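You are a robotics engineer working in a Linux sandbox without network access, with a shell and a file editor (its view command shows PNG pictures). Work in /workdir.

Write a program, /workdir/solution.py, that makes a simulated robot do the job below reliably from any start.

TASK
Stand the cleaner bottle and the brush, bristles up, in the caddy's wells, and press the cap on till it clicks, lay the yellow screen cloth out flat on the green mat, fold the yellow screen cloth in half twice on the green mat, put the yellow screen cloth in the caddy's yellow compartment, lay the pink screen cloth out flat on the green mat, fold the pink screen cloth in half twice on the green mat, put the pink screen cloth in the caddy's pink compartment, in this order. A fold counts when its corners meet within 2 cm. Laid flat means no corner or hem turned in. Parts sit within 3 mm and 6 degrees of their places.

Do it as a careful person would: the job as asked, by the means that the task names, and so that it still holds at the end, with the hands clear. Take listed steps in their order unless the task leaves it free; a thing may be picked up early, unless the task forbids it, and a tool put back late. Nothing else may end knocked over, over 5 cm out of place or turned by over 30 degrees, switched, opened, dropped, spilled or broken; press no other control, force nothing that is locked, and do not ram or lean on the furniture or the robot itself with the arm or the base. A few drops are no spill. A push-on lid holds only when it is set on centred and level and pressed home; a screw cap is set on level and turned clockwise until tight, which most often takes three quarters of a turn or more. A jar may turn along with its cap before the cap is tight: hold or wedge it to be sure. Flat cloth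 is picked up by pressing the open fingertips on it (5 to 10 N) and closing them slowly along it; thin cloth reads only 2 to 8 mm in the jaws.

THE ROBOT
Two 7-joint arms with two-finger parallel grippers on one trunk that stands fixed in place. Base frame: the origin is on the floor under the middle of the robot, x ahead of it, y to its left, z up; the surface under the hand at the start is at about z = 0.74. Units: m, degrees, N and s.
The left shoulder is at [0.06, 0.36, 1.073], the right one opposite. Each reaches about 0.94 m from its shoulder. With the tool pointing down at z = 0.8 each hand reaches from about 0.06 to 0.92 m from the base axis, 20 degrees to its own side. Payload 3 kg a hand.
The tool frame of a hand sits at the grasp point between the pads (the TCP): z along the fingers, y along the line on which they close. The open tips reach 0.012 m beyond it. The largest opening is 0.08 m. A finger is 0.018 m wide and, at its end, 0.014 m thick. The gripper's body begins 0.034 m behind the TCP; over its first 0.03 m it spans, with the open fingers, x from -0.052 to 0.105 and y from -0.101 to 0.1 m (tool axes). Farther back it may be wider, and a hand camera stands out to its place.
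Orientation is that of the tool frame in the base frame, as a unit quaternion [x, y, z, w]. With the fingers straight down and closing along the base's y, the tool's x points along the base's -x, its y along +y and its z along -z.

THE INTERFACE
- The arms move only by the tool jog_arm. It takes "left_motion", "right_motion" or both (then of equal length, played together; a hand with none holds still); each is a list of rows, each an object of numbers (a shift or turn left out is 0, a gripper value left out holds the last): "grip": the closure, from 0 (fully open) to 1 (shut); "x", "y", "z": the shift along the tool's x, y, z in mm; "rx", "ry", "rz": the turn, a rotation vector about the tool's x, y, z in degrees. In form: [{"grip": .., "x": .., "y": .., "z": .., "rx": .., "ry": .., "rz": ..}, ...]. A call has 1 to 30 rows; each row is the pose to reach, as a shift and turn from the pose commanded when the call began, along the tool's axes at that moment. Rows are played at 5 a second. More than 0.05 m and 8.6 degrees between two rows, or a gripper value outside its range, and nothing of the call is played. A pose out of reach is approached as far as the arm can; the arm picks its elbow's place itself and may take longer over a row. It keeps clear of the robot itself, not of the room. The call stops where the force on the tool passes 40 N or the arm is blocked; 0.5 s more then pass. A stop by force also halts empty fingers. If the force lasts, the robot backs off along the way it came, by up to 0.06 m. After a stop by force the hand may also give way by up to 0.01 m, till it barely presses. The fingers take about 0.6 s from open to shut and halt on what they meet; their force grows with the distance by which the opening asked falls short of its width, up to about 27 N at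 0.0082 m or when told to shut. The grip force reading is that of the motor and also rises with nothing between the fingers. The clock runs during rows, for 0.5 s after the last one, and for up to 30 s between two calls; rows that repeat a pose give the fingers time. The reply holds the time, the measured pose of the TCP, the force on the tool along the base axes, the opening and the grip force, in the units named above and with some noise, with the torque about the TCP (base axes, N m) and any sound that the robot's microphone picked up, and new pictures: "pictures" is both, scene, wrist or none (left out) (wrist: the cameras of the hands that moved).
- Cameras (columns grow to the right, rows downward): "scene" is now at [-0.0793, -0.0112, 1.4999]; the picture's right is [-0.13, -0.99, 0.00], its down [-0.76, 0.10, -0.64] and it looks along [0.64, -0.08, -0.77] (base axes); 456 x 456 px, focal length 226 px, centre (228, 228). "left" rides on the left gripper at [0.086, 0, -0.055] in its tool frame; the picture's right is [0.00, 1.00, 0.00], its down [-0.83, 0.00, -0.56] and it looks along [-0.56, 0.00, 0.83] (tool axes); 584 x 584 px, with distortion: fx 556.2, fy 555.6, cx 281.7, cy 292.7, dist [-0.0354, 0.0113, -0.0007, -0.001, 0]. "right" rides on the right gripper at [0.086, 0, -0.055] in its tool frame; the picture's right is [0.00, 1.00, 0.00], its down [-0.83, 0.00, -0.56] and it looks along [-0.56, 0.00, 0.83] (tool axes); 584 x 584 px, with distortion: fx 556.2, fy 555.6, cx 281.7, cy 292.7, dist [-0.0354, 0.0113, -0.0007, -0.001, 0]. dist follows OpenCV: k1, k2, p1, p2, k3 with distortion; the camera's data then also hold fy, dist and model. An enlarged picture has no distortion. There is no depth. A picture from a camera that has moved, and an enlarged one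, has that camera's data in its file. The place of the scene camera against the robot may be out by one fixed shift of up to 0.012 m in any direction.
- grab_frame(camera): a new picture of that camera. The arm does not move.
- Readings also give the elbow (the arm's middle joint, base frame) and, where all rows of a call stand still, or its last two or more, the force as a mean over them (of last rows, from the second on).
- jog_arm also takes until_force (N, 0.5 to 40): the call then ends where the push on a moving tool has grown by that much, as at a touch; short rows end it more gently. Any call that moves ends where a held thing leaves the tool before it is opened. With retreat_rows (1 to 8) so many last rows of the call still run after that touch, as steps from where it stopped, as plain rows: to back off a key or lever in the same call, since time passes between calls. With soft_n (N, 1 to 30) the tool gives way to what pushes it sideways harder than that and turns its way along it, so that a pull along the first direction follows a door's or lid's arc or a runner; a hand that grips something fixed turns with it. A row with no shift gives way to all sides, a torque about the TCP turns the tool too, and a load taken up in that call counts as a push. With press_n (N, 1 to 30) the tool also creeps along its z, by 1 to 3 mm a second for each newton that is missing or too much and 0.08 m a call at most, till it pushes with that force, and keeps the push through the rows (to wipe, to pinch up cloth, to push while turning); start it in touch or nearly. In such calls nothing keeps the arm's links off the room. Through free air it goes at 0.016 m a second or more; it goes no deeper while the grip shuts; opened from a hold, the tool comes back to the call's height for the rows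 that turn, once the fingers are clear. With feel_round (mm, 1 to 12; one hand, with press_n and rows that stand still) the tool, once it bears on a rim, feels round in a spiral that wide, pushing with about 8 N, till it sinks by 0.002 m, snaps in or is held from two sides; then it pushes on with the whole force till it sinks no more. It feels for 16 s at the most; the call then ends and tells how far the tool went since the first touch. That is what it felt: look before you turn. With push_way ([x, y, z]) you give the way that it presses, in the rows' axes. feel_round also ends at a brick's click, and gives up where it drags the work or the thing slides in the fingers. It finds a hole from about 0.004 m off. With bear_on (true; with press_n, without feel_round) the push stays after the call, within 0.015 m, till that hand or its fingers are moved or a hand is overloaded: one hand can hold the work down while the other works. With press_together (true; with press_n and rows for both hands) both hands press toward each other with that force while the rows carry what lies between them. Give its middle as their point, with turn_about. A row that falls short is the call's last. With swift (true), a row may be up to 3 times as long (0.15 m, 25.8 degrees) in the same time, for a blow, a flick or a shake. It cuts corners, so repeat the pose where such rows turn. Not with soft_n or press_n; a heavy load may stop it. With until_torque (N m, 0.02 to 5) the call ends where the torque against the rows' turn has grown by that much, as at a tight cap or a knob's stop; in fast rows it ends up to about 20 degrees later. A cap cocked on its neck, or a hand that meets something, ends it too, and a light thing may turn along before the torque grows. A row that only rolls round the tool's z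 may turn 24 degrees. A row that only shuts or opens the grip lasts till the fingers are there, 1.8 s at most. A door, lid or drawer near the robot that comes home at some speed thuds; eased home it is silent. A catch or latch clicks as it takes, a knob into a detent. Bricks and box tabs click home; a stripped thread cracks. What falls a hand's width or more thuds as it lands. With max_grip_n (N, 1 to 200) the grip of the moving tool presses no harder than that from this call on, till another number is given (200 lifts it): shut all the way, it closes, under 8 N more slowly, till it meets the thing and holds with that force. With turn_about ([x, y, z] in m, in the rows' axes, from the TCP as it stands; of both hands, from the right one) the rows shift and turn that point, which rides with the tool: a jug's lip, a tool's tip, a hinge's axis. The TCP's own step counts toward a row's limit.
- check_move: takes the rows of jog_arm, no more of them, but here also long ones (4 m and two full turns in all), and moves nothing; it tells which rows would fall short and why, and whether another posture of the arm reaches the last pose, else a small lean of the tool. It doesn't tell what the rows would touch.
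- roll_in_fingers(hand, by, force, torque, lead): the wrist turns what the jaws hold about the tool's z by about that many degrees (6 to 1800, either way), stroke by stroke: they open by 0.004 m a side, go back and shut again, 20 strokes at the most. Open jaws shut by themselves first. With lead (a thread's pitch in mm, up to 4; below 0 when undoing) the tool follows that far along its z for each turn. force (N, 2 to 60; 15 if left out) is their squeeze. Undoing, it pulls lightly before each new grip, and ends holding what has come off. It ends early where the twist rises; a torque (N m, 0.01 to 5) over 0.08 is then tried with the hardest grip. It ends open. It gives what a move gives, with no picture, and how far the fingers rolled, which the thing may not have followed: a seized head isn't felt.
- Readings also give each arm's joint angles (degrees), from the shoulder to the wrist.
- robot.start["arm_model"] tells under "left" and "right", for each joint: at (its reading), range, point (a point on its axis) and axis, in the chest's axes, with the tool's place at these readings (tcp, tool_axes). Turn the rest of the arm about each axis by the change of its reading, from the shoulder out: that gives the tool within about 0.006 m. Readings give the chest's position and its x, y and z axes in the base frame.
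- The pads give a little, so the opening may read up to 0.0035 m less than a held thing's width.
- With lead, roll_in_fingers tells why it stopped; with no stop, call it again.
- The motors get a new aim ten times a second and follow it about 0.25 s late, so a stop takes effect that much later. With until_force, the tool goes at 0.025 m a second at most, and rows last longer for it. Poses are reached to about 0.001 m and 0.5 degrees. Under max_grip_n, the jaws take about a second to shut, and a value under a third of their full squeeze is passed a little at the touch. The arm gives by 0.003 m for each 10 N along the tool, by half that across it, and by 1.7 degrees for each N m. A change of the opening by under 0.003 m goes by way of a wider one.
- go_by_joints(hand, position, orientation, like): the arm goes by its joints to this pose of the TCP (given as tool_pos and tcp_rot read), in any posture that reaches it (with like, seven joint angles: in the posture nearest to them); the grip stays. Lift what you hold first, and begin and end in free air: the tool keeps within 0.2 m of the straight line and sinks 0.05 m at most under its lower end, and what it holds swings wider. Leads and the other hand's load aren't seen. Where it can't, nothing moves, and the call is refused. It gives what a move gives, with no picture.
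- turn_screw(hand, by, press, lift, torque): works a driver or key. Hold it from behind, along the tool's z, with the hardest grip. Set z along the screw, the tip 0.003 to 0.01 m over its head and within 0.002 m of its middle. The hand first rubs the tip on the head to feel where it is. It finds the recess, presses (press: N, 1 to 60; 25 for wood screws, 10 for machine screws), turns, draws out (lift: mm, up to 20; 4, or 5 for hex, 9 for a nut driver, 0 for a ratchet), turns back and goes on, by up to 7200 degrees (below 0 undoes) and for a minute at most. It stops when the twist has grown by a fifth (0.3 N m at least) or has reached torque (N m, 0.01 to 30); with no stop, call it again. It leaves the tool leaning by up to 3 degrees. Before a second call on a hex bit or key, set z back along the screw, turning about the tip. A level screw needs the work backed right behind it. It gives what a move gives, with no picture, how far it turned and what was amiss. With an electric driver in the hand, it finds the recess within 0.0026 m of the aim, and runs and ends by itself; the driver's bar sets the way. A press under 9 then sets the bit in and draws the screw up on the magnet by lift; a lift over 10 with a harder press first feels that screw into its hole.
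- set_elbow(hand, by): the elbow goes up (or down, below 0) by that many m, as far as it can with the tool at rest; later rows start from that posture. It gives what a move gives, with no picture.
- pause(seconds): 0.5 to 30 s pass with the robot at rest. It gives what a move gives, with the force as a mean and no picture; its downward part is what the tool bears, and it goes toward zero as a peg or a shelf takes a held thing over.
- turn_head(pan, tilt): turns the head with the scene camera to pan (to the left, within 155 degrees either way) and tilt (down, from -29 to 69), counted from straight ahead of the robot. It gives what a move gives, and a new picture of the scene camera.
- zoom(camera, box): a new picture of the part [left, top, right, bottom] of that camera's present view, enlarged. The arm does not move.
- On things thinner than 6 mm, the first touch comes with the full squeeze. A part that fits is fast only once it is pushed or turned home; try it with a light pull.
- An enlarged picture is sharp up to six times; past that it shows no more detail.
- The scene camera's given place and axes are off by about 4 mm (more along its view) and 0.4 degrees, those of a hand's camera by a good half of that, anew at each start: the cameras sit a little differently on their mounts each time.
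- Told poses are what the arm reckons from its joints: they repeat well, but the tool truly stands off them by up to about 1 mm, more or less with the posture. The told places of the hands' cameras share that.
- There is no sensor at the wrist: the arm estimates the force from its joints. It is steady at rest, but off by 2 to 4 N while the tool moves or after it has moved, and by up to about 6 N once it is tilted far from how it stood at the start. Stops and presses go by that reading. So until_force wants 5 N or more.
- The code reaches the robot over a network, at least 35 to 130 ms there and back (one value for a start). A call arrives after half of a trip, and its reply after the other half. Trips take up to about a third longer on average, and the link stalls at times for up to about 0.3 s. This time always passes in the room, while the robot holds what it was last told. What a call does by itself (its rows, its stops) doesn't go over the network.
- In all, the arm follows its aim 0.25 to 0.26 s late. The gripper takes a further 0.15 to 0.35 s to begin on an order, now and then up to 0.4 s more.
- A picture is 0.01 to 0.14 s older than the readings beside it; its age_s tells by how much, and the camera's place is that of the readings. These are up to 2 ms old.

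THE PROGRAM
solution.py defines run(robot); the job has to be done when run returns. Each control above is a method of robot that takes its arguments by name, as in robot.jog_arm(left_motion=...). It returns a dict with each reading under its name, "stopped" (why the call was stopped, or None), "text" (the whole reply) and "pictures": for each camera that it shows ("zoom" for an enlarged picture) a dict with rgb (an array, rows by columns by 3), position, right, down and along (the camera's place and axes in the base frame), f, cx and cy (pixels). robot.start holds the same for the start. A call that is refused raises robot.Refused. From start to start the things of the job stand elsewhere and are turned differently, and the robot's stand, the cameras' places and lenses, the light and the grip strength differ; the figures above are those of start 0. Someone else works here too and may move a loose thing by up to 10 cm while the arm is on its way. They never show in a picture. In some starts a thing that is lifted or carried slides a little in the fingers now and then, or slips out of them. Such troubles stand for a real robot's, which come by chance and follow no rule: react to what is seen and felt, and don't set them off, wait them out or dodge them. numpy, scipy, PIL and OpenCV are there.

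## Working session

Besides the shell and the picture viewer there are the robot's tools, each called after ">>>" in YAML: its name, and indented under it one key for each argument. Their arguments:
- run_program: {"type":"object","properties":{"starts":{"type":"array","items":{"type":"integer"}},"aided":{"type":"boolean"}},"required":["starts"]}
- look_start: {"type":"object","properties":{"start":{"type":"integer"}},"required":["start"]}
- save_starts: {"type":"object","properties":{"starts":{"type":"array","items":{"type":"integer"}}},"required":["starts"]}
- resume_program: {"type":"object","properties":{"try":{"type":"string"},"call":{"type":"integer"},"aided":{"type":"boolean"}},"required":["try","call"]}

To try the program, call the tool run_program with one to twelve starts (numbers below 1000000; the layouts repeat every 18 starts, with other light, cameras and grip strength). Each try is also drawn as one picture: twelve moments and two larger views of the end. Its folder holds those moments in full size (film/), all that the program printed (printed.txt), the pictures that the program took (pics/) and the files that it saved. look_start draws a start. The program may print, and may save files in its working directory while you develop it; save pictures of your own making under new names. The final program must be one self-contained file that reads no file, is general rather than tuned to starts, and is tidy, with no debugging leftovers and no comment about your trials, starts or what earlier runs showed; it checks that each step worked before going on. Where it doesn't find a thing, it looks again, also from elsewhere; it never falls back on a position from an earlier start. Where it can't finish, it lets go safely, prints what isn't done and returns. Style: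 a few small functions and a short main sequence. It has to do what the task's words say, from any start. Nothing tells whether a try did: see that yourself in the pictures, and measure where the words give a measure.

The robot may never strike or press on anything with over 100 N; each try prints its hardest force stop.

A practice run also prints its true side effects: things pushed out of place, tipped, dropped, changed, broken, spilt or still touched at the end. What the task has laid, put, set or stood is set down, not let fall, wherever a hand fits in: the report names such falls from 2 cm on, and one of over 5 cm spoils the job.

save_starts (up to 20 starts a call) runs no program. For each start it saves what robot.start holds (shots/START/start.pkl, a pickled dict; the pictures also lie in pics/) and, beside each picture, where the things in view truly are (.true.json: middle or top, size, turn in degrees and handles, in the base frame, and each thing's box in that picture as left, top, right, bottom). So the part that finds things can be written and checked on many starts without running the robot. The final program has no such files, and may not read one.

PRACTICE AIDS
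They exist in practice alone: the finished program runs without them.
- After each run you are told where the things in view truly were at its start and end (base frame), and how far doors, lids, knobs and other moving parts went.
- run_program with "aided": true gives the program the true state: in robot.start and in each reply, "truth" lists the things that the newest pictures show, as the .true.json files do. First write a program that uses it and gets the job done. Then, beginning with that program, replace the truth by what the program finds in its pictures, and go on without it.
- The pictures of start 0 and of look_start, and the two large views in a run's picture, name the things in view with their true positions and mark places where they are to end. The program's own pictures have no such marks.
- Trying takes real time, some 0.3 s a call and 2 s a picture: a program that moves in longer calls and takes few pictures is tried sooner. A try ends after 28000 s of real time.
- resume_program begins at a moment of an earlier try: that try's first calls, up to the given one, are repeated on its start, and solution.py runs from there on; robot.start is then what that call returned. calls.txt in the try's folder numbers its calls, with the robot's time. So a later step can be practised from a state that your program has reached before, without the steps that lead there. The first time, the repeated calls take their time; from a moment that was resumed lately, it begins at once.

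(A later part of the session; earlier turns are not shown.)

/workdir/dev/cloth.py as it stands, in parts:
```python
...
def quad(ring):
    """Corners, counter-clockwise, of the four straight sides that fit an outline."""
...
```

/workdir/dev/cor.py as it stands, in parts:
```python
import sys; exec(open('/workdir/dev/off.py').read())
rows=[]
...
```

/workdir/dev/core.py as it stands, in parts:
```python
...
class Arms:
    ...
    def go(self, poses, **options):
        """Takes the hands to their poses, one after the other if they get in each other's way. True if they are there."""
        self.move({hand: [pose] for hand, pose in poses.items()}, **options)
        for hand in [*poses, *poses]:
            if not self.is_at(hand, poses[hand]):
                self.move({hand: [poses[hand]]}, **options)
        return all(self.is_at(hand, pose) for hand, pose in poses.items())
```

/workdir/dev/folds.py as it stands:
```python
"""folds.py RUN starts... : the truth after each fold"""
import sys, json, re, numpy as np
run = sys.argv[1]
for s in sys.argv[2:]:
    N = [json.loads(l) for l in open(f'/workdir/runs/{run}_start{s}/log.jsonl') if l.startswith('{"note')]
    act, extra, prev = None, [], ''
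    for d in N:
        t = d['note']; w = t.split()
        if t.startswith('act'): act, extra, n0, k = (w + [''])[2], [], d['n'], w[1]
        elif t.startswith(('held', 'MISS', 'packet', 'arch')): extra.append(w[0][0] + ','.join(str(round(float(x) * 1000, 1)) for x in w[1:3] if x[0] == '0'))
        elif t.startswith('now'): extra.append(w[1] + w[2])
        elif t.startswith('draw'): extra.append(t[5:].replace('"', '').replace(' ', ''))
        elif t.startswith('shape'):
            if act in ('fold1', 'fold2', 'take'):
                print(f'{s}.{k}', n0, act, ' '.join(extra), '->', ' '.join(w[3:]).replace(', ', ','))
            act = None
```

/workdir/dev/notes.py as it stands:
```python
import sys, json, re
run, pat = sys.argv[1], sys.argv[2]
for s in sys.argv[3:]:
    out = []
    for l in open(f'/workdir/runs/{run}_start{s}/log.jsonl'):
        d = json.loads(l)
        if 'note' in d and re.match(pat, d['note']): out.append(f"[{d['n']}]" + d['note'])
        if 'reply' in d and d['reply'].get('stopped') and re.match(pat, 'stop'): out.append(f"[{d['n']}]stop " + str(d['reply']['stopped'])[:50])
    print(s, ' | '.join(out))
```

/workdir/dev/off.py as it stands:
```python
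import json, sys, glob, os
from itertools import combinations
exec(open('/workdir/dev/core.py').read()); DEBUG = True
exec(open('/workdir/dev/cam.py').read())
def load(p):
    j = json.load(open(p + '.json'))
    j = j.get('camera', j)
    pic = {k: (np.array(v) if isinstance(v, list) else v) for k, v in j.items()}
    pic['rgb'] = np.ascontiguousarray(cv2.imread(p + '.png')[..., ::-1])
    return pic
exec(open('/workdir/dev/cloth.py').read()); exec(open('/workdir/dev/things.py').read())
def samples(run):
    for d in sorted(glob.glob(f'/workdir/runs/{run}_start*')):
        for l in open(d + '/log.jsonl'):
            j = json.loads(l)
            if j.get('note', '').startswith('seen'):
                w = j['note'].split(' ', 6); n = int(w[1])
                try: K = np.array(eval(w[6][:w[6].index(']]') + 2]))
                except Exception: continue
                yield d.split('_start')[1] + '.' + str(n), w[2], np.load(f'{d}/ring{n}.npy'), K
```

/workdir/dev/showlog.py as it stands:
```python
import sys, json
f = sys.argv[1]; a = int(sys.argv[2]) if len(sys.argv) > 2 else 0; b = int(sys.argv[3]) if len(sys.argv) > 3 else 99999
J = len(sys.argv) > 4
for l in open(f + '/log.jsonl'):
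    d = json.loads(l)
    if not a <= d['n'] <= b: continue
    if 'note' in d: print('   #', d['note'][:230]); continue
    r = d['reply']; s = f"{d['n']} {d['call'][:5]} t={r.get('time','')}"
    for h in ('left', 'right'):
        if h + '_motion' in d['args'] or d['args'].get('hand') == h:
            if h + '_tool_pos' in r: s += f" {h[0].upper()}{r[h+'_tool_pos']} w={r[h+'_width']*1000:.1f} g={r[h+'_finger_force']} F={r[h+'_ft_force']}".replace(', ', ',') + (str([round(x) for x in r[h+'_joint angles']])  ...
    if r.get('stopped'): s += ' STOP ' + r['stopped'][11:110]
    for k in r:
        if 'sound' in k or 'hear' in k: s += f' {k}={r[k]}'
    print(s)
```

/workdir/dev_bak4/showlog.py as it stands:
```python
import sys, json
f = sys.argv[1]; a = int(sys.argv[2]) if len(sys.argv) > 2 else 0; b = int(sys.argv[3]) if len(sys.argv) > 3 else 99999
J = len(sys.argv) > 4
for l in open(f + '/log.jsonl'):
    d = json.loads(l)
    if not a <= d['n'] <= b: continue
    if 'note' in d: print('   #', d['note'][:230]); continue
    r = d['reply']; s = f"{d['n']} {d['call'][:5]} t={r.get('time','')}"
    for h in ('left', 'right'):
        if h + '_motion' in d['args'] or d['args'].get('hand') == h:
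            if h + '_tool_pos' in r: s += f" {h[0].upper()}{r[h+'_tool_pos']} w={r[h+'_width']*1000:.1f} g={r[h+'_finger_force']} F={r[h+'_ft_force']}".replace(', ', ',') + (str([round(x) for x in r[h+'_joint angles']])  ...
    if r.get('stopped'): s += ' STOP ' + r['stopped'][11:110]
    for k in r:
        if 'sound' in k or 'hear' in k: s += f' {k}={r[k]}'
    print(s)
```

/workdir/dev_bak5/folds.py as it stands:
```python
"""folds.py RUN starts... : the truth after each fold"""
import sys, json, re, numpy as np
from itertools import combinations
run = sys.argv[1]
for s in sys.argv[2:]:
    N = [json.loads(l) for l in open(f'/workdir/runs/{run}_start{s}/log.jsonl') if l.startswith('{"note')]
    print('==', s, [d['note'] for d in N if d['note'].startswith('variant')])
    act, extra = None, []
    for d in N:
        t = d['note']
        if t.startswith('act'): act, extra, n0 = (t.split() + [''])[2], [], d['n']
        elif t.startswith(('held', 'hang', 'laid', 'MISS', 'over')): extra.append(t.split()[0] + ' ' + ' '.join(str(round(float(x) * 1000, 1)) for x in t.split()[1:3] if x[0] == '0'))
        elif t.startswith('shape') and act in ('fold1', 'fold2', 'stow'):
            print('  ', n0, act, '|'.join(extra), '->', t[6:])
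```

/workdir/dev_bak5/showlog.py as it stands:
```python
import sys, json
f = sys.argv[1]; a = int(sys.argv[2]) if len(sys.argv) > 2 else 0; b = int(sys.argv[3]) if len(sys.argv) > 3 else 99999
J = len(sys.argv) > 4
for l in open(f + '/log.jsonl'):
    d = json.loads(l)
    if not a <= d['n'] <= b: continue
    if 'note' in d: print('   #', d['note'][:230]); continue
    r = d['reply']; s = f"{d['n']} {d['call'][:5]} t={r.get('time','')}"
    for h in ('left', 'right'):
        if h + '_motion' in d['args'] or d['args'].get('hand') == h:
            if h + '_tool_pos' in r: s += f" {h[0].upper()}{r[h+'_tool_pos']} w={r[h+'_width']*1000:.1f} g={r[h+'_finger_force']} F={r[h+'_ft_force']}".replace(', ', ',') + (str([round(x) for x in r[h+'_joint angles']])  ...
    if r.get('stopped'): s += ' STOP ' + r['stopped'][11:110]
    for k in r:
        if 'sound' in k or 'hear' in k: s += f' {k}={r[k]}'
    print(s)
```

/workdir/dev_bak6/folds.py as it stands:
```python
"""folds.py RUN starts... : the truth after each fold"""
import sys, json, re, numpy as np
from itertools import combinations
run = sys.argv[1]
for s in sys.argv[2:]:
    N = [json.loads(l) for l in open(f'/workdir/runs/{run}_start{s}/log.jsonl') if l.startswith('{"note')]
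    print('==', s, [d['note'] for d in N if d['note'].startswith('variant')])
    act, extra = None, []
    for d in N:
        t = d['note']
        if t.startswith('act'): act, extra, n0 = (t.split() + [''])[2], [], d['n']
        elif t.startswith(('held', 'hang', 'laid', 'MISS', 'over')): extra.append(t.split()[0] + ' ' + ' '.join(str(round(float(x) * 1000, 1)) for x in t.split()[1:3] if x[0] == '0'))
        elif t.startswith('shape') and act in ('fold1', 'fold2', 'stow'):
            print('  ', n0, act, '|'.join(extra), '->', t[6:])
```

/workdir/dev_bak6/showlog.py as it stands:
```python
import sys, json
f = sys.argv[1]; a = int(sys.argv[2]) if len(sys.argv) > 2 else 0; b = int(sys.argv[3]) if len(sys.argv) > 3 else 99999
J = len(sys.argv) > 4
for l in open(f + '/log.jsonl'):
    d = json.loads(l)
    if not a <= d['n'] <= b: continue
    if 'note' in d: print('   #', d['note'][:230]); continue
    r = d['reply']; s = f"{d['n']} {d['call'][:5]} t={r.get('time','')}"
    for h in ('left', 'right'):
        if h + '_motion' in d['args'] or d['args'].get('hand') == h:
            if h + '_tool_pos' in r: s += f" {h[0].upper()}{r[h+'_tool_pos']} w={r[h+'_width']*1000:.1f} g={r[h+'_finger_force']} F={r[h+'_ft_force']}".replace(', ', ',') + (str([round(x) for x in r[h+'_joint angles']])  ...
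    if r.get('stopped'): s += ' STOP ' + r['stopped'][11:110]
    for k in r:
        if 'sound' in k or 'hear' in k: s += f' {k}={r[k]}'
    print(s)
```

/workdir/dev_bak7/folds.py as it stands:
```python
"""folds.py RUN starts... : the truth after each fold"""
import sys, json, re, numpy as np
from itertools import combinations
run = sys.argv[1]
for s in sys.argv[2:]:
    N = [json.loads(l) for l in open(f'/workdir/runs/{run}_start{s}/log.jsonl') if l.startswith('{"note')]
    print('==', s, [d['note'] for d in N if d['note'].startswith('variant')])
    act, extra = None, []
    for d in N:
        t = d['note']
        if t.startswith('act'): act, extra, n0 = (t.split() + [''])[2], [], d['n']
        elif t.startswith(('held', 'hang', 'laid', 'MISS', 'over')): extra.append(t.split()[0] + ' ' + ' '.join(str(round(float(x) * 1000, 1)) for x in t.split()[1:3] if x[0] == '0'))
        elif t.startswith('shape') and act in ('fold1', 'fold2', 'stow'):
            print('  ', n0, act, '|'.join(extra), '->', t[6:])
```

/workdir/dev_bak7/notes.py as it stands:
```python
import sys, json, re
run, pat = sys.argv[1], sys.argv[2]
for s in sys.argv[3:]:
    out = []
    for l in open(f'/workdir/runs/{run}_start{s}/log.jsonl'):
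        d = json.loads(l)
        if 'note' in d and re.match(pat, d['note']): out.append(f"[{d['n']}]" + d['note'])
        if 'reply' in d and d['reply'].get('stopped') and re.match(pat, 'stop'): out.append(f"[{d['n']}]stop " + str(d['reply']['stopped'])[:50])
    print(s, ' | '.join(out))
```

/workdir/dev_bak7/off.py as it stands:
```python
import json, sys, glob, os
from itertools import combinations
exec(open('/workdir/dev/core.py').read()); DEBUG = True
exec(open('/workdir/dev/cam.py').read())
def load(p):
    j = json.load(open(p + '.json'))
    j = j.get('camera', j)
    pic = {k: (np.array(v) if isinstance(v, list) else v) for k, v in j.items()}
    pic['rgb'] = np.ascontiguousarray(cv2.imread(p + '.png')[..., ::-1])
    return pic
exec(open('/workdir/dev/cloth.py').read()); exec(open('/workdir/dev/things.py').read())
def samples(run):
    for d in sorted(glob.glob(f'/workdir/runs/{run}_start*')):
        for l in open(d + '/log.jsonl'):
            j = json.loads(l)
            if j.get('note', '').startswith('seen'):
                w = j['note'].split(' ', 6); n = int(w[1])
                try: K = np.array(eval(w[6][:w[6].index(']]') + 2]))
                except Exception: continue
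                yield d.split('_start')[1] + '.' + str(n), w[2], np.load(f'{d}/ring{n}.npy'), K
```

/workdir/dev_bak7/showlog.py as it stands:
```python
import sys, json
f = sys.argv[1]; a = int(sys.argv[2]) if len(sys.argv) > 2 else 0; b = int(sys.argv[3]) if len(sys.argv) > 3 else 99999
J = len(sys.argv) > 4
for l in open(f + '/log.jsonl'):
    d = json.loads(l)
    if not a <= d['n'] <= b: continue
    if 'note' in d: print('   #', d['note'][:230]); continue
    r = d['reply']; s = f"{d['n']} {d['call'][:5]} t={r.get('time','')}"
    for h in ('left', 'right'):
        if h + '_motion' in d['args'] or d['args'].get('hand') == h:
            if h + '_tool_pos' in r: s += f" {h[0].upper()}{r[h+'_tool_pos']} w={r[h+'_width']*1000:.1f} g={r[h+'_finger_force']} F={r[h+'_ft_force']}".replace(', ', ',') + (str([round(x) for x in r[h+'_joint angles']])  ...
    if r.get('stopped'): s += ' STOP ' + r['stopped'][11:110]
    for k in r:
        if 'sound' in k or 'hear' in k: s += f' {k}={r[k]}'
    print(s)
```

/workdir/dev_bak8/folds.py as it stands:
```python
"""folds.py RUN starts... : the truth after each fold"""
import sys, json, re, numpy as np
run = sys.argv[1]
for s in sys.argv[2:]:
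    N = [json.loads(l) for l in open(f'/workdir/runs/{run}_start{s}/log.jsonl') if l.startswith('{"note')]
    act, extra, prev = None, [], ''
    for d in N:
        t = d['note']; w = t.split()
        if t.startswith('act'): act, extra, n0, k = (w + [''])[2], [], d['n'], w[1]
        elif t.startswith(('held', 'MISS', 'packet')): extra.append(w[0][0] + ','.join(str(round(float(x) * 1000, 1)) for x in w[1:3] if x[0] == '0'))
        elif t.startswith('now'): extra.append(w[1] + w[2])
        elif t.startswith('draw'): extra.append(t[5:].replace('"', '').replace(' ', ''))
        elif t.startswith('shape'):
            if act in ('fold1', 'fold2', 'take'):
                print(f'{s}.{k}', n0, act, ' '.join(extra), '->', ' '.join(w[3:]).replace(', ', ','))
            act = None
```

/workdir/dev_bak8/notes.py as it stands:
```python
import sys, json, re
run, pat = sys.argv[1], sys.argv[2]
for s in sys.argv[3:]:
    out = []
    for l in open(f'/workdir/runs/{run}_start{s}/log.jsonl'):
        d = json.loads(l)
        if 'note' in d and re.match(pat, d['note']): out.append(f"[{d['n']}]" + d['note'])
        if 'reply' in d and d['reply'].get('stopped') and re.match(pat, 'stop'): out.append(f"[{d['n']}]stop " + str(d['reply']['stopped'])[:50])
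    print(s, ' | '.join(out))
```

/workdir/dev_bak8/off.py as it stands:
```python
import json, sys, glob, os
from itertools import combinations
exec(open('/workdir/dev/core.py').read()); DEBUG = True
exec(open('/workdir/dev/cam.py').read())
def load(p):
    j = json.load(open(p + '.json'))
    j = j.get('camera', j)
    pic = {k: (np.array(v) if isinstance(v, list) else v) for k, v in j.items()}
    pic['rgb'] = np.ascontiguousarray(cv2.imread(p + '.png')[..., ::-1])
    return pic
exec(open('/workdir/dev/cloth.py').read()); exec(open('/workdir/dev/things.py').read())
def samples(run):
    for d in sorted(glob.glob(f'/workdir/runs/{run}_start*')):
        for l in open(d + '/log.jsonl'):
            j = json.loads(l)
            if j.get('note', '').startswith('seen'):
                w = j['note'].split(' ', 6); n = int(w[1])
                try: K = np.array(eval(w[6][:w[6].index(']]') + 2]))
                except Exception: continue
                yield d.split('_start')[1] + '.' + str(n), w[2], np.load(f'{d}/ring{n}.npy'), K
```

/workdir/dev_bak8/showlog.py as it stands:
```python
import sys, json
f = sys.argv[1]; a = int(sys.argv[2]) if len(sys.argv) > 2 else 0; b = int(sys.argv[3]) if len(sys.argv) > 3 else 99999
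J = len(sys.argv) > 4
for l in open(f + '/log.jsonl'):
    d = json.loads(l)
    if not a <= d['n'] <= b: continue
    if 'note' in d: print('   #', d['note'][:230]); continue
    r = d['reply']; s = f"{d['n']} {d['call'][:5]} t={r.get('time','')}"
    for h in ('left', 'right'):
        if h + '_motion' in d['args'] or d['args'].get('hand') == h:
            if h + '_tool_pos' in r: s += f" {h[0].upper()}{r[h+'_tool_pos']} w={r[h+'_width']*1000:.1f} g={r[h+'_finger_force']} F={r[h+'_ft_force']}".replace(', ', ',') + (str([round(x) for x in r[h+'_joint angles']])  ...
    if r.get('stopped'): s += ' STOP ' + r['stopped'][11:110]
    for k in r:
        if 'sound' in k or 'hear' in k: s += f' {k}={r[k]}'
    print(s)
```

```bash
cd /workdir; python3 dev/folds.py 070 72 73 74 75 76 77 78 79 80 81 82 83 | sed 's/keep://; s/op2://' | cut -c1-190
```

```text
72.8 113 fold1 h2.7,2.7 -> 0.53 [7,31,274,277,296,299] [149,296,148,298] 5
72.9 126 fold2 {0.022,0.04} a12.0 h5.7,4.8 hang22 set26 -> 0.27 [2,10,12,15,21,22] [146,147,157,152] 7
72.10 152 take shut20 p4.5 over26 laid15 -> 0.27 [5,7,8,12,15,15] [157,167,155,168] 5
72.18 239 fold1 h2.7,2.7 -> 0.53 [7,8,294,296,296,298] [148,295,150,299] 4
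72.19 252 fold2 {0.006,0.032} a8.3 h5.1,4.5 hang22 set14 -> 0.28 [6,11,12,15,16,16] [145,146,159,156] 10
72.20 278 take shut16 p4.5 over36 laid21 -> 0.27 [2,4,5,17,20,21] [160,167,156,168] 15
73.12 153 fold1 h2.6,2.6 -> 0.52 [6,9,287,293,296,301] [150,302,147,297] 6
73.13 166 fold2 {0.006,0.04} a6.3 M4.2,2.6 -> 0.51 [2,5,291,291,295,296] [144,300,145,292] 9
73.16 199 fold1 h2.6,2.6 -> 0.53 [7,7,290,294,296,300] [148,303,151,297] 5
73.17 212 fold2 {0.022,0.06} a10.3 h4.4,4.1 hang55 set35 -> 0.27 [8,14,17,22,30,35] [146,166,150,148] 12
73.27 324 fold1 h2.6,2.6 -> 0.52 [12,14,286,295,296,306] [149,307,147,293] 11
74.6 88 fold1 h2.4,2.4 -> 0.53 [7,7,290,294,296,300] [152,299,150,301] 5
74.7 101 fold2 {0.022,0.06} a9.8,5.0 M4.4,14.0 -> 0.53 [5,11,288,292,296,301] [149,294,147,303] 8
74.8 118 fold2 {0.022,0.032} a7.2,3.0 M4.0,2.4 -> 0.52 [6,9,289,290,297,298] [148,291,148,299] 8
74.9 135 fold2 {0.006,0.032} M3.2 -> 0.52 [5,6,290,290,296,296] [149,298,147,298] 5
74.10 143 fold2 {0.006,0.032} a8.5,3.0 M4.4,2.4 -> 0.52 [8,9,286,289,294,296] [149,294,147,299] 6
74.11 162 fold2 {0.006,0.032} a7.4,0.0 M4.4,2.4 -> 0.52 [8,9,287,291,294,297] [150,288,147,299] 8
74.15 202 fold1 h2.4,2.4 -> 0.52 [9,9,289,294,295,301] [150,299,148,303] 7
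74.16 216 fold2 {0.006,0.06} a9.2,5.0 M4.4,14.4 -> 0.52 [6,10,286,291,296,301] [148,294,148,304] 11
74.17 233 fold2 {0.022,0.04} a10.0,3.0 h4.4,4.0 hang57 set38 -> 0.26 [5,6,8,32,38,38] [144,143,163,168] 17
75.10 122 fold1 h2.6,2.6 -> 0.54 [7,29,279,280,296,296] [149,300,152,300] 4
75.11 135 fold2 {0.022,0.032} a6.5,1.0 M3.9,2.6 -> 0.52 [6,26,277,280,291,294] [147,293,148,301] 8
75.12 152 fold2 {0.006,0.04} a1.2,28.0 M3.9,2.6 -> 0.52 [6,26,278,280,290,292] [149,296,147,301] 8
75.13 169 fold2 {0.006,0.04} a1.6,28.0 M4.4,2.6 -> 0.52 [3,28,277,278,284,286] [146,295,151,300] 12
75.14 188 fold2 {0.006,0.06} a5.1 M4.7,14.6 -> 0.52 [5,26,278,282,288,292] [146,295,148,305] 10
75.15 205 fold2 {0.006,0.06} a5.1,5.0 h4.2,4.2 hang65 set63 -> 0.28 [4,10,13,48,57,59] [142,146,176,166] 25
75.26 333 fold1 h2.6,2.6 -> 0.52 [8,9,291,295,298,302] [150,299,151,304] 7
75.27 346 fold2 {0.006,0.032} a7.2 M4.4,2.6 -> 0.52 [8,9,289,290,296,297] [148,297,150,300] 5
75.28 363 fold2 {0.006,0.032} a8.2 M4.7,2.6 -> 0.52 [5,9,290,294,295,299] [149,295,148,301] 5
76.9 118 fold1 h2.6,2.5 -> 0.52 [5,10,283,288,291,296] [150,297,146,299] 7
76.10 131 fold2 {0.006,0.04} a3.9,4.0 M4.4,2.6 -> 0.52 [7,11,283,286,294,297] [150,294,146,297] 5
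76.11 148 fold2 {0.022,0.032} a11.3 h7.5,4.4 hang22 set24 -> 0.26 [4,8,9,13,19,21] [145,146,158,154] 5
76.12 174 take shut28 p3.1 -> 0.27 [5,8,19,21,26,28] [145,145,163,153] 9
76.22 292 fold1 h2.7,2.6 -> 0.52 [7,10,287,293,296,301] [149,294,149,301] 6
76.23 305 fold2 {0.006,0.06} a4.0,2.0 M4.6,11.7 -> 0.52 [3,17,282,284,296,298] [147,295,148,301] 7
76.24 324 fold2 {0.022,0.032} a10.1,6.0 M4.1,12.6 -> 0.52 [5,19,282,287,299,303] [147,291,147,307] 9
76.25 341 fold2 {0.022,0.06} a8.8,6.0 h4.8,4.1 hang46 set46 -> 0.26 [7,15,22,31,41,47] [139,149,170,148] 14
77.6 87 fold1 h2.6,2.6 -> 0.53 [4,10,295,295,296,296] [147,298,150,298] 5
77.7 100 fold2 {0.006,0.04} a7.4,1.0 h5.3,4.0 hang23 set15 -> 0.27 [2,6,8,9,12,13] [149,150,156,152] 7
77.8 124 take shut26 p4.0 -> 0.27 [2,12,13,14,24,24] [147,144,160,155] 12
77.9 142 take shut22 p0.0 -> 0.28 [2,11,13,14,23,23] [149,148,160,155] 12
77.10 162 take shut23 p0.0 -> 0.28 [2,11,13,13,23,23] [156,149,147,161] 12
77.18 244 fold1 h2.6,2.6 -> 0.54 [11,11,284,293,294,303] [151,294,148,304] 8
77.19 258 fold2 {0.006,0.032} a1.9,18.0 M4.0,2.0 -> 0.52 [5,9,285,288,294,297] [148,294,148,298] 5
77.20 275 fold2 {0.006,0.06} a2.4 h4.0,4.0 hang37 set33 -> 0.28 [7,15,22,23,29,33] [150,152,170,152] 19
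78.5 79 fold1 h2.6,2.6 -> 0.52 [6,8,290,292,293,296] [152,300,150,298] 7
78.6 92 fold2 {0.022,0.04} a7.7,0.0 h5.4,4.8 hang28 set15 -> 0.26 [3,10,11,11,12,13] [149,150,160,158] 8
78.7 118 take shut18 p10.6 over29 laid38 -> 0.27 [6,21,23,32,35,38] [161,166,151,186] 17
78.13 185 fold1 h2.6,2.6 -> 0.53 [8,10,291,292,297,298] [149,298,150,298] 4
78.14 198 fold2 {0.006,0.032} a4.5,13.0 M4.2,2.4 -> 0.5 [6,13,279,282,290,293] [144,288,145,297] 6
78.15 215 fold2 {0.022,0.06} a7.9,17.0 h4.6,4.2 hang38 set46 -> 0.29 [10,17,30,37,41,46] [146,148,164,171] 29
78.23 311 fold1 h2.4,2.8 -> 0.51 [4,41,284,286,287,289] [146,293,150,297] 8
78.24 324 fold2 {0.022,0.032} a12.7,3.0 h6.2,4.4 hang19 set13 -> 0.26 [4,4,7,8,10,11] [148,149,154,151] 4
78.25 350 take shut11 p4.4 over36 laid17 -> 0.27 [5,9,10,12,15,16] [174,169,174,169] 16
79.8 112 fold1 h2.7,2.7 -> 0.52 [4,26,278,281,291,293] [152,298,149,302] 5
79.9 126 fold2 {0.006,0.06} a2.9 h5.9,3.9 hang24 set14 -> 0.27 [6,7,9,10,11,11] [151,150,158,154] 5
79.10 152 take shut18 p9.4 over59 laid71 -> 0.27 [6,12,15,66,69,70] [167,144,153,192] 23
79.19 259 fold1 h2.7,2.7 -> 0.53 [6,12,287,293,296,301] [147,303,149,295] 9
79.20 272 fold2 {0.006,0.032} a7.3,15.0 M3.9,2.7 -> 0.52 [7,12,279,285,290,296] [146,296,144,293] 8
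79.23 305 fold1 h2.7,2.7 -> 0.52 [6,10,294,295,298,299] [146,297,146,299] 6
79.24 318 fold2 {0.022,0.04} a6.4 h4.7,3.9 hang39 set22 -> 0.27 [4,10,10,13,16,20] [148,145,162,153] 9
80.5 82 fold1 h2.5,2.5 -> 0.53 [5,6,292,296,296,300] [149,298,151,302] 6
80.6 95 fold2 {0.022,0.04} a11.7,1.0 h5.3,5.0 hang21 set29 -> 0.27 [4,9,9,22,30,30] [147,147,157,159] 13
80.7 121 take shut28 p4.3 -> 0.27 [4,6,7,21,26,28] [150,147,154,160] 13
80.8 139 take shut26 p4.8 over19 laid26 -> 0.27 [4,6,6,22,26,27] [153,166,156,168] 17
80.19 253 fold1 h2.5,2.5 -> 0.53 [8,11,282,290,291,299] [147,296,150,304] 9
80.20 266 fold2 {0.006,0.06} a1.9,28.0 M3.7,2.5 -> 0.51 [2,11,285,287,296,299] [150,282,135,304] 17
80.23 297 fold1 h2.5,2.5 -> 0.53 [8,9,291,294,297,301] [148,297,149,301] 5
80.24 310 fold2 {0.006,0.06} a3.7 h5.6,4.3 hang28 set19 -> 0.27 [5,8,9,9,14,16] [150,143,158,155] 7
80.25 336 take shut13 p4.6 over29 laid16 -> 0.27 [5,7,10,10,11,15] [153,167,163,169] 13
82.6 95 fold1 h2.4,2.4 -> 0.53 [5,10,292,295,297,300] [149,299,150,299] 6
82.7 108 fold2 {0.022,0.032} M2.4 -> 0.53 [3,8,292,293,298,299] [148,294,148,301] 6
82.8 116 fold2 {0.022,0.032} a4.7 M4.2,2.4 -> 0.52 [4,8,288,291,294,297] [149,295,147,299] 6
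82.15 190 fold1 h2.4,2.4 -> 0.54 [6,8,291,296,296,302] [150,298,150,302] 6
82.16 203 fold2 {0.022,0.04} a11.1 h4.9,4.6 hang47 set27 -> 0.28 [5,10,15,24,24,25] [148,146,163,172] 17
82.28 346 fold1 h2.4,2.4 -> 0.52 [6,12,293,293,296,296] [149,298,150,298] 4
83.5 92 fold1 h2.6,2.6 -> 0.52 [5,7,293,296,296,299] [151,299,150,303] 5
83.6 105 fold2 {0.006,0.06} a9.4,4.0 h5.4,4.4 hang19 set12 -> 0.26 [2,3,5,10,12,12] [149,149,154,156] 5
83.7 131 take shut11 p4.8 over35 laid14 -> 0.26 [3,4,5,11,12,14] [168,158,169,154] 17
83.17 241 fold1 h2.6,2.7 -> 0.52 [8,9,291,296,298,302] [151,299,149,303] 8
83.18 256 fold2 {0.022,0.032} a12.7,1.0 h4.9,4.4 hang34 set22 -> 0.28 [2,13,13,14,20,21] [148,148,161,155] 9
83.19 282 take shut20 p4.1 -> 0.27 [2,10,12,14,20,20] [146,149,159,154] 6
83.20 300 take shut20 p4.8 over33 laid39 -> 0.27 [2,6,7,32,37,38] [172,157,161,159] 11
```

```bash
cd /workdir
cat dev/sn.py; for s in 72 73 74 75 76 77 78 79 80 82 83; do echo -n "$s:$(ls runs/070_start$s/s*.png | wc -l) "; done; python3 dev/sn.py 070 6 74:0:11 75:0:9 73:0:3 72:0:1; tail -22 runs/070_start75/calls.txt | cut -c1-100 | head -0; python3 dev/showlog.py runs/070_start75 362 385 | cut -c1-200
```

```text
"""sn.py RUN cols start:first:last ... : snaps side by side"""
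import sys, os, cv2, numpy as np
run, cols, ims = sys.argv[1], int(sys.argv[2]), []
for a in sys.argv[3:]:
    s, i, j = map(int, a.split(':'))
    for k in range(i, j + 1):
        f = f'/workdir/runs/{run}_start{s}/s{k}.png'
        if os.path.exists(f):
            ims.append(cv2.resize(cv2.imread(f), (222, 147), interpolation=cv2.INTER_AREA)); cv2.putText(ims[-1], f'{s}.{k}', (2, 142), 0, 0.45, (255, 255, 0), 1)
ims += [np.zeros_like(ims[0])] * (-len(ims) % cols)
cv2.imwrite('/workdir/view/a.png', np.vstack([np.hstack(ims[i:i + cols]) for i in range(0, len(ims), cols)]))
72:12 73:5 74:12 75:16 76:13 77:15 78:16 79:10 80:17 82:5 83:15 362 jog_a t=843.6 L[0.4964,0.1278,0.8333] w=70.2 g=0.2 F=[-1.0,-1.1,0.3] R[0.5787,0.0464,0.8319] w=70.2 g=0.0 F=[0.8,-0.7,-1.9]
363 jog_a t=846.4 L[0.5362,0.0257,1.0998] w=80.1 g=0.1 F=[-2.6,1.4,0.0] R[0.53,-0.2744,1.0294] w=80.1 g=0.0 F=[-1.3,-1.3,-1.3]
   # shape 28 yellow 0.52 [8, 9, 289, 290, 296, 297] [148, 297, 150, 300] 5
   # seen 28 yellow 0.52 a0.51 m5 [[0.573, 0.238, 0.749], [0.577, 0.236, 0.741], [0.38, 0.014, 0.741], [0.382, 0.021, 0.743]] [0.14800000190734863, 0.296999990940094, 0.15000000596046448, 0.3000000119
   # act 28 fold2
   # draw {"keep": 0.006, "op2": 0.032}
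364 jog_a t=849.7 L[0.4894,0.119,0.8217] w=60.1 g=0.0 F=[-1.3,1.2,0.3] R[0.5763,0.0415,0.8223] w=60.1 g=0.1 F=[-0.6,-1.5,-2.6]
365 jog_a t=850.8 R[0.5769,0.0407,0.7598] w=60.1 g=0.0 F=[0.7,-1.9,-1.3]
366 jog_a t=854.3 R[0.5777,0.0431,0.7562] w=11.7 g=0.2 F=[2.4,-1.6,0.4] STOP row 15 (right hand): the held thing left the tool; the commanded pose is now the measured one
367 jog_a t=856.6 R[0.5772,0.0431,0.7638] w=4.7 g=21.7 F=[0.8,-0.4,-3.1]
368 jog_a t=858.6 L[0.4895,0.1195,0.7928] w=60.1 g=0.1 F=[-2.3,0.0,1.6] R[0.5775,0.0436,0.7921] w=4.7 g=21.8 F=[0.4,0.5,-1.5]
369 jog_a t=859.7 R[0.5776,0.0429,0.7586] w=4.7 g=21.8 F=[1.6,-1.2,-0.3]
370 jog_a t=860.9 L[0.4892,0.1204,0.7601] w=60.1 g=0.1 F=[-1.7,0.2,1.5]
371 grab_ t=
   # arch 0.0082 -0.005
372 jog_a t=862.3 L[0.4892,0.1204,0.7601] w=32.0 g=0.1 F=[-1.3,-0.3,1.2]
373 jog_a t=863.1 L[0.4886,0.1189,0.7607] w=32.0 g=0.0 F=[-1.7,0.8,1.0]
374 jog_a t=865.9 L[0.4887,0.1176,0.7571] w=12.7 g=1.5 F=[-2.4,-0.5,5.1]
375 jog_a t=868.0 L[0.4888,0.1181,0.7632] w=2.6 g=20.9 F=[-1.0,-0.8,-2.0]
376 grab_ t=
   # MISS 0.0047 0.0026
377 jog_a t=868.9 L[0.4886,0.1182,0.7578] w=2.6 g=20.9 F=[-2.0,-0.7,1.9] R[0.577,0.0433,0.7578] w=4.7 g=21.7 F=[1.7,-1.1,-3.0]
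378 jog_a t=871.8 L[0.4894,0.1179,0.757] w=70.2 g=0.1 F=[-1.8,2.0,5.1] R[0.578,0.044,0.7561] w=69.4 g=0.1 F=[1.7,0.4,5.2]
379 jog_a t=872.9 L[0.4886,0.1178,0.833] w=70.5 g=0.1 F=[-1.5,-0.1,0.0] R[0.5763,0.0445,0.8316] w=69.4 g=0.0 F=[2.0,-1.0,-0.6]
380 jog_a t=875.7 L[0.5297,0.0193,1.0998] w=80.1 g=0.2 F=[-1.5,0.6,0.1] R[0.5288,-0.2734,1.03] w=79.6 g=0.1 F=[-0.8,0.0,-1.6]
   # shape 29 yellow 0.52 [5, 9, 290, 294, 295, 299] [149, 295, 148, 301] 5
   # seen 29 yellow 0.52 a0.51 m5 [[0.573, 0.233, 0.748], [0.579, 0.234, 0.741], [0.379, 0.012, 0.741], [0.381, 0.016, 0.743]] [0.14900000393390656, 0.29499998688697815, 0.14800000190734863, 0.3009999
   # act 29 fold2
   # draw {"keep": 0.022, "op2": 0.06}
381 jog_a t=878.1 L[0.4905,0.1159,0.8233] w=60.1 g=0.0 F=[-0.8,-1.2,1.0] R[0.5775,0.0363,0.8218] w=59.5 g=0.0 F=[1.7,-0.7,-1.9]
382 jog_a t=879.2 R[0.5774,0.0351,0.7597] w=59.5 g=0.2 F=[-0.2,-0.8,-1.4]
383 jog_a t=883.0 R[0.5778,0.0373,0.7559] w=13.0 g=2.9 F=[-0.8,-0.9,10.4]
384 jog_a t=885.0 R[0.5761,0.037,0.7616] w=4.4 g=18.2 F=[2.3,0.2,-2.1]
385 jog_a t=886.9 L[0.4904,0.1165,0.7922] w=60.1 g=0.1 F=[-1.0,-0.7,1.7] R[0.576,0.0376,0.7901] w=4.4 g=18.0 F=[1.4,-1.1,-2.7]
```

```bash
cd /workdir; python3 dev/showlog.py runs/070_start75 386 396 | cut -c1-230; cat > dev/sn2.py <<'E'
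"""sn2.py RUN cols start:i,j,k ... : snaps, middle part in full size"""
import sys, os, cv2, numpy as np
run, cols, ims = sys.argv[1], int(sys.argv[2]), []
for a in sys.argv[3:]:
    s, ks = a.split(':')
    for k in ks.split(','):
        f = f'/workdir/runs/{run}_start{s}/s{k}.png'
        if os.path.exists(f):
            im = cv2.imread(f); top = cv2.resize(im[:40], (260, 24)); ims.append(np.vstack([top, im[90:, 92:352]])); cv2.putText(ims[-1], f'{s}.{k}', (2, 220), 0, 0.5, (255, 255, 0), 1)
ims += [np.zeros_like(ims[0])] * (-len(ims) % cols)
cv2.imwrite('/workdir/view/a.png', np.vstack([np.hstack(ims[i:i + cols]) for i in range(0, len(ims), cols)]))
E
python3 dev/sn2.py 070 6 74:0,1,2,3,4,5,6,7,8,9,10,11 75:0,1,8,9,10,11 73:0,1,2,3 72:0,1
```

```text
386 jog_a t=887.8 R[0.5757,0.0367,0.7721] w=4.4 g=18.3 F=[-1.1,-1.2,-1.2]
387 jog_a t=889.0 L[0.4909,0.1166,0.7603] w=60.1 g=0.1 F=[-1.6,0.8,-0.2]
388 grab_ t=
   # arch 0.0074 -0.005
389 jog_a t=889.9 L[0.4908,0.1167,0.7603] w=60.1 g=0.0 F=[-0.9,0.5,0.1]
390 jog_a t=890.6 L[0.4897,0.1158,0.7606] w=60.1 g=0.0 F=[-1.3,-0.3,-0.4]
391 jog_a t=894.4 L[0.4911,0.1138,0.7571] w=12.5 g=0.9 F=[-2.7,0.2,8.7]
392 jog_a t=897.0 L[0.4905,0.1144,0.7621] w=4.2 g=20.9 F=[-1.0,-0.9,-0.3]
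393 grab_ t=
   # held 0.0042 0.0044 0 [1.0, 0.0]
394 jog_a t=902.8 L[0.3012,0.0567,0.9182] w=4.2 g=21.4 F=[-1.1,1.6,-0.9] R[0.3025,-0.0563,0.9194] w=4.2 g=17.4 F=[2.6,-0.7,-4.5]
395 jog_a t=904.2 L[0.3,0.0571,0.9985] w=79.6 g=0.1 F=[-1.7,1.7,-1.2] R[0.3027,-0.0564,0.9996] w=80.1 g=0.1 F=[0.0,-0.6,-3.3]
```

View /workdir/view/a.png

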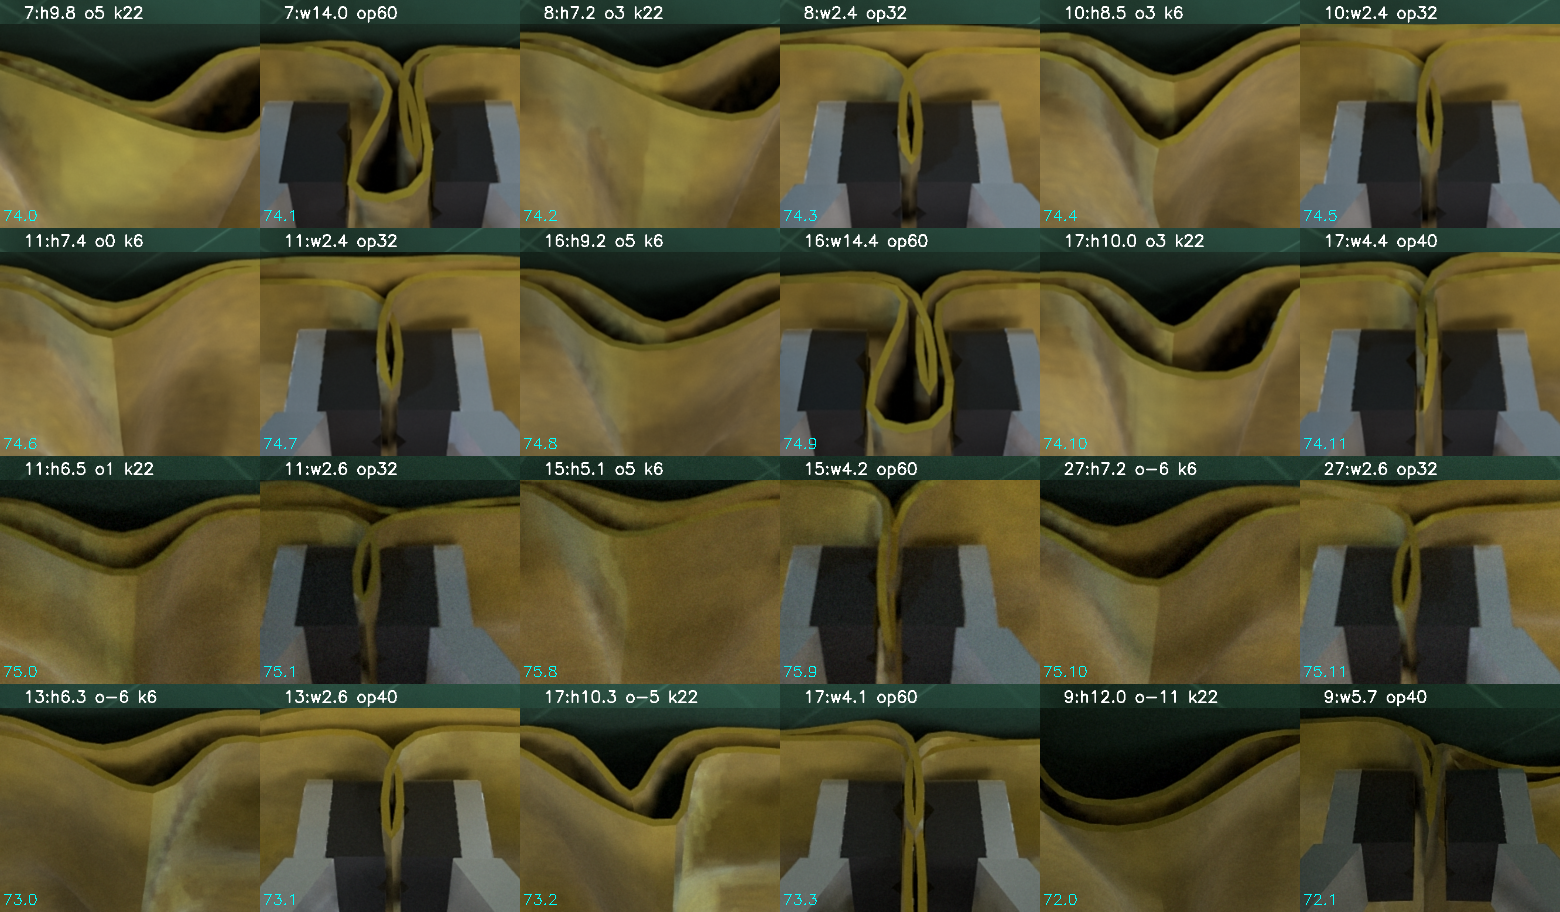

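```bash
cd /workdir
cat > dev/flips.py <<'E'
"""flips.py RUN: corners before fold 1 (gap to outline/true height), spread after"""
import sys; exec(open('/workdir/dev/off.py').read())
for run in sys.argv[1:]:
  for d in sorted(glob.glob(f'/workdir/runs/{run}_start*')):
    notes = [json.loads(l)['note'] for l in open(d + '/log.jsonl') if l.startswith('{"note')]
    K, acts = {}, {}
    for t in notes:
        w = t.split(' ', 6)
        if w[0] == 'seen':
            try: K[int(w[1])] = np.array(eval(w[6][:w[6].index(']]') + 2]))
            except Exception: pass
        if w[0] == 'act': acts[int(w[1])] = (w + [''])[2]
    for n, a in acts.items():
        if a == 'fold1' and n + 1 in K:
            ring = np.load(f'{d}/ring{n}.npy'); Q = quad(ring); k = K[n]; k2 = K[n + 1]
            gaps = [np.linalg.norm(ring - Q[np.argmin(np.linalg.norm(Q - c[:2], axis=1))], axis=1).min() * 1000 for c in k]
            diag = [round(np.linalg.norm(k[i] - k[i + 2]) * 1000) for i in (0, 1)]
            pairs = sorted((round(np.linalg.norm(k2[i] - k2[j]) * 1000), i, j) for i, j in combinations(range(4), 2))[:2]
            print(d[-2:], n, acts[n - 1], ' '.join(f'{g:.0f}/{(c[2] - .741) * 1000:.0f}' for g, c in zip(gaps, k)), diag, '->', ' '.join(f'{p}({i}{j})' for p, i, j in pairs), ((k2[:, 2] - .741) * 1000).round().astype(int).tolist())
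E
python3 dev/flips.py 070; python3 dev/notes.py 070 'now (hang|set)' 76 80 83 72 78 | cut -c1-120
```

```text
72 8 c1.2N 2/0 5/0 1/0 8/12 [417, 404] -> 7(12) 31(03) [0, 0, 0, 0]
72 18 c2.0N 3/5 2/0 2/0 3/0 [414, 420] -> 7(12) 8(03) [0, 2, 3, 1]
73 12 c1.9N 2/0 4/0 4/0 3/0 [416, 406] -> 6(01) 9(23) [1, 0, 0, 1]
73 16 c2.3F 5/0 3/0 3/0 3/0 [416, 413] -> 7(01) 7(23) [1, 0, 0, 0]
73 27 c2.4F 1/3 6/0 3/0 1/1 [420, 404] -> 12(03) 14(12) [7, 2, 1, 0]
74 6 h0.7F 5/0 7/0 2/0 2/0 [416, 410] -> 7(03) 7(12) [0, 0, 2, 0]
74 15 c2.2N 7/0 1/0 1/0 7/0 [417, 407] -> 9(03) 9(12) [0, 0, 2, 0]
75 10 c2.0N 2/0 11/12 4/0 4/0 [412, 400] -> 7(23) 29(01) [0, 0, 0, 2]
75 26 c1.7N 0/2 3/11 3/0 4/0 [421, 407] -> 8(01) 9(23) [6, 0, 0, 2]
76 9 c2.6F 8/0 3/0 1/0 8/0 [415, 404] -> 5(03) 10(12) [1, 1, 0, 1]
76 22 c2.2F 4/0 4/0 1/1 3/0 [420, 407] -> 7(01) 10(23) [1, 0, 0, 2]
77 6 c2.2F 6/0 5/0 1/5 2/0 [412, 414] -> 4(01) 10(23) [0, 1, 8, 0]
77 18 c2.0F 1/3 6/0 1/1 3/0 [420, 406] -> 11(01) 11(23) [5, 0, 0, 0]
78 5 h0.7F 3/0 7/0 5/0 2/0 [410, 410] -> 6(12) 8(03) [1, 0, 0, 0]
78 13 h0.5F 5/0 8/11 3/0 2/4 [413, 404] -> 8(12) 10(03) [0, 0, 5, 5]
78 23 c1.7N 6/0 1/0 2/5 5/0 [414, 416] -> 4(01) 41(23) [0, 0, 12, 0]
79 8 c1.7N 2/4 8/10 4/2 5/0 [409, 407] -> 4(03) 26(12) [0, 0, 3, 1]
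79 19 h1.0F 5/1 1/3 5/0 4/0 [415, 409] -> 6(12) 12(03) [0, 0, 0, 4]
79 23 c2.3F 3/0 2/2 5/0 2/0 [413, 415] -> 6(03) 10(12) [3, 3, 0, 0]
80 5 c2.2F 3/0 4/0 4/0 3/0 [417, 412] -> 5(01) 6(23) [2, 0, 0, 1]
80 19 c0.9F 1/4 4/4 10/0 0/0 [416, 400] -> 8(12) 11(03) [0, 0, 0, 2]
80 23 c1.9N 1/5 1/4 4/0 1/0 [420, 414] -> 8(12) 9(03) [0, 0, 1, 0]
82 6 c2.6F 0/1 2/4 2/0 4/0 [417, 416] -> 5(03) 10(12) [2, 5, 0, 0]
82 15 c2.5F 4/0 2/0 2/0 5/0 [415, 419] -> 6(03) 8(12) [0, 0, 1, 3]
82 28 c2.0F 5/2 2/12 3/0 2/0 [413, 416] -> 6(23) 12(01) [2, 14, 0, 1]
83 5 c2.2F 7/1 2/1 3/0 2/0 [410, 419] -> 5(23) 7(01) [0, 1, 2, 0]
83 17 c2.3F 4/0 3/0 2/3 4/0 [415, 409] -> 8(12) 9(03) [0, 0, 4, 3]
76 [163]now hang 22 [[-8,-4,2],[7,2,10],[7,2,-8],[-7,-2,-6]] top 0.928 [(-1, 166, 5.1), (-1, 167, 4.4)] | [165]now set 2
80 [110]now hang 21 [[-8,-7,1],[-4,-2,-5],[4,3,-8],[6,4,13]] top 0.931 [(-1, 167, 5.1), (0, 168, 4.6)] | [112]now set 29
83 [120]now hang 19 [[-3,1,-1],[-11,-3,4],[7,1,0],[6,0,-3]] top 0.936 [(0, 167, 5.3), (-1, 168, 4.4)] | [122]now set 12 
72 [141]now hang 22 [[-13,3,-1],[6,3,11],[6,3,-9],[2,-8,-1]] top 0.928 [(0, 166, 5.7), (-1, 168, 4.5)] | [143]now set 26
78 [107]now hang 28 [[-15,4,5],[12,-4,3],[10,-1,-6],[-7,0,-1]] top 0.926 [(0, 167, 5.2), (0, 168, 4.6)] | [109]now set 1
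```

```bash
cd /workdir; python3 dev/sn2.py 070 8 72:2,3,4,5 83:2,3,4,5 77:2,3,4 76:6 76:4,5,6,7 78:2,3,4,5 79:2,3,4,5 80:2,3,4,5 >/dev/null; python3 - <<'E'
import cv2,numpy as np
rows=[]
for run,s,ks in (('070',72,(2,3,4)),('070',83,(2,3,4)),('070',77,(2,3,4)),('070',76,(4,5,6)),('070',78,(2,3,4)),('070',79,(2,3,4))):
    rows.append(np.hstack([cv2.resize(cv2.imread(f'/workdir/runs/{run}_start{s}/s{k}.png'),(300,199),interpolation=cv2.INTER_AREA) for k in ks]))
    cv2.putText(rows[-1],str(s),(2,190),0,0.6,(255,255,0),2)
cv2.imwrite('/workdir/view/a.png',np.vstack([np.hstack(rows[i:i+2]) for i in (0,2,4)]))
E
```

```text
(no output)
```

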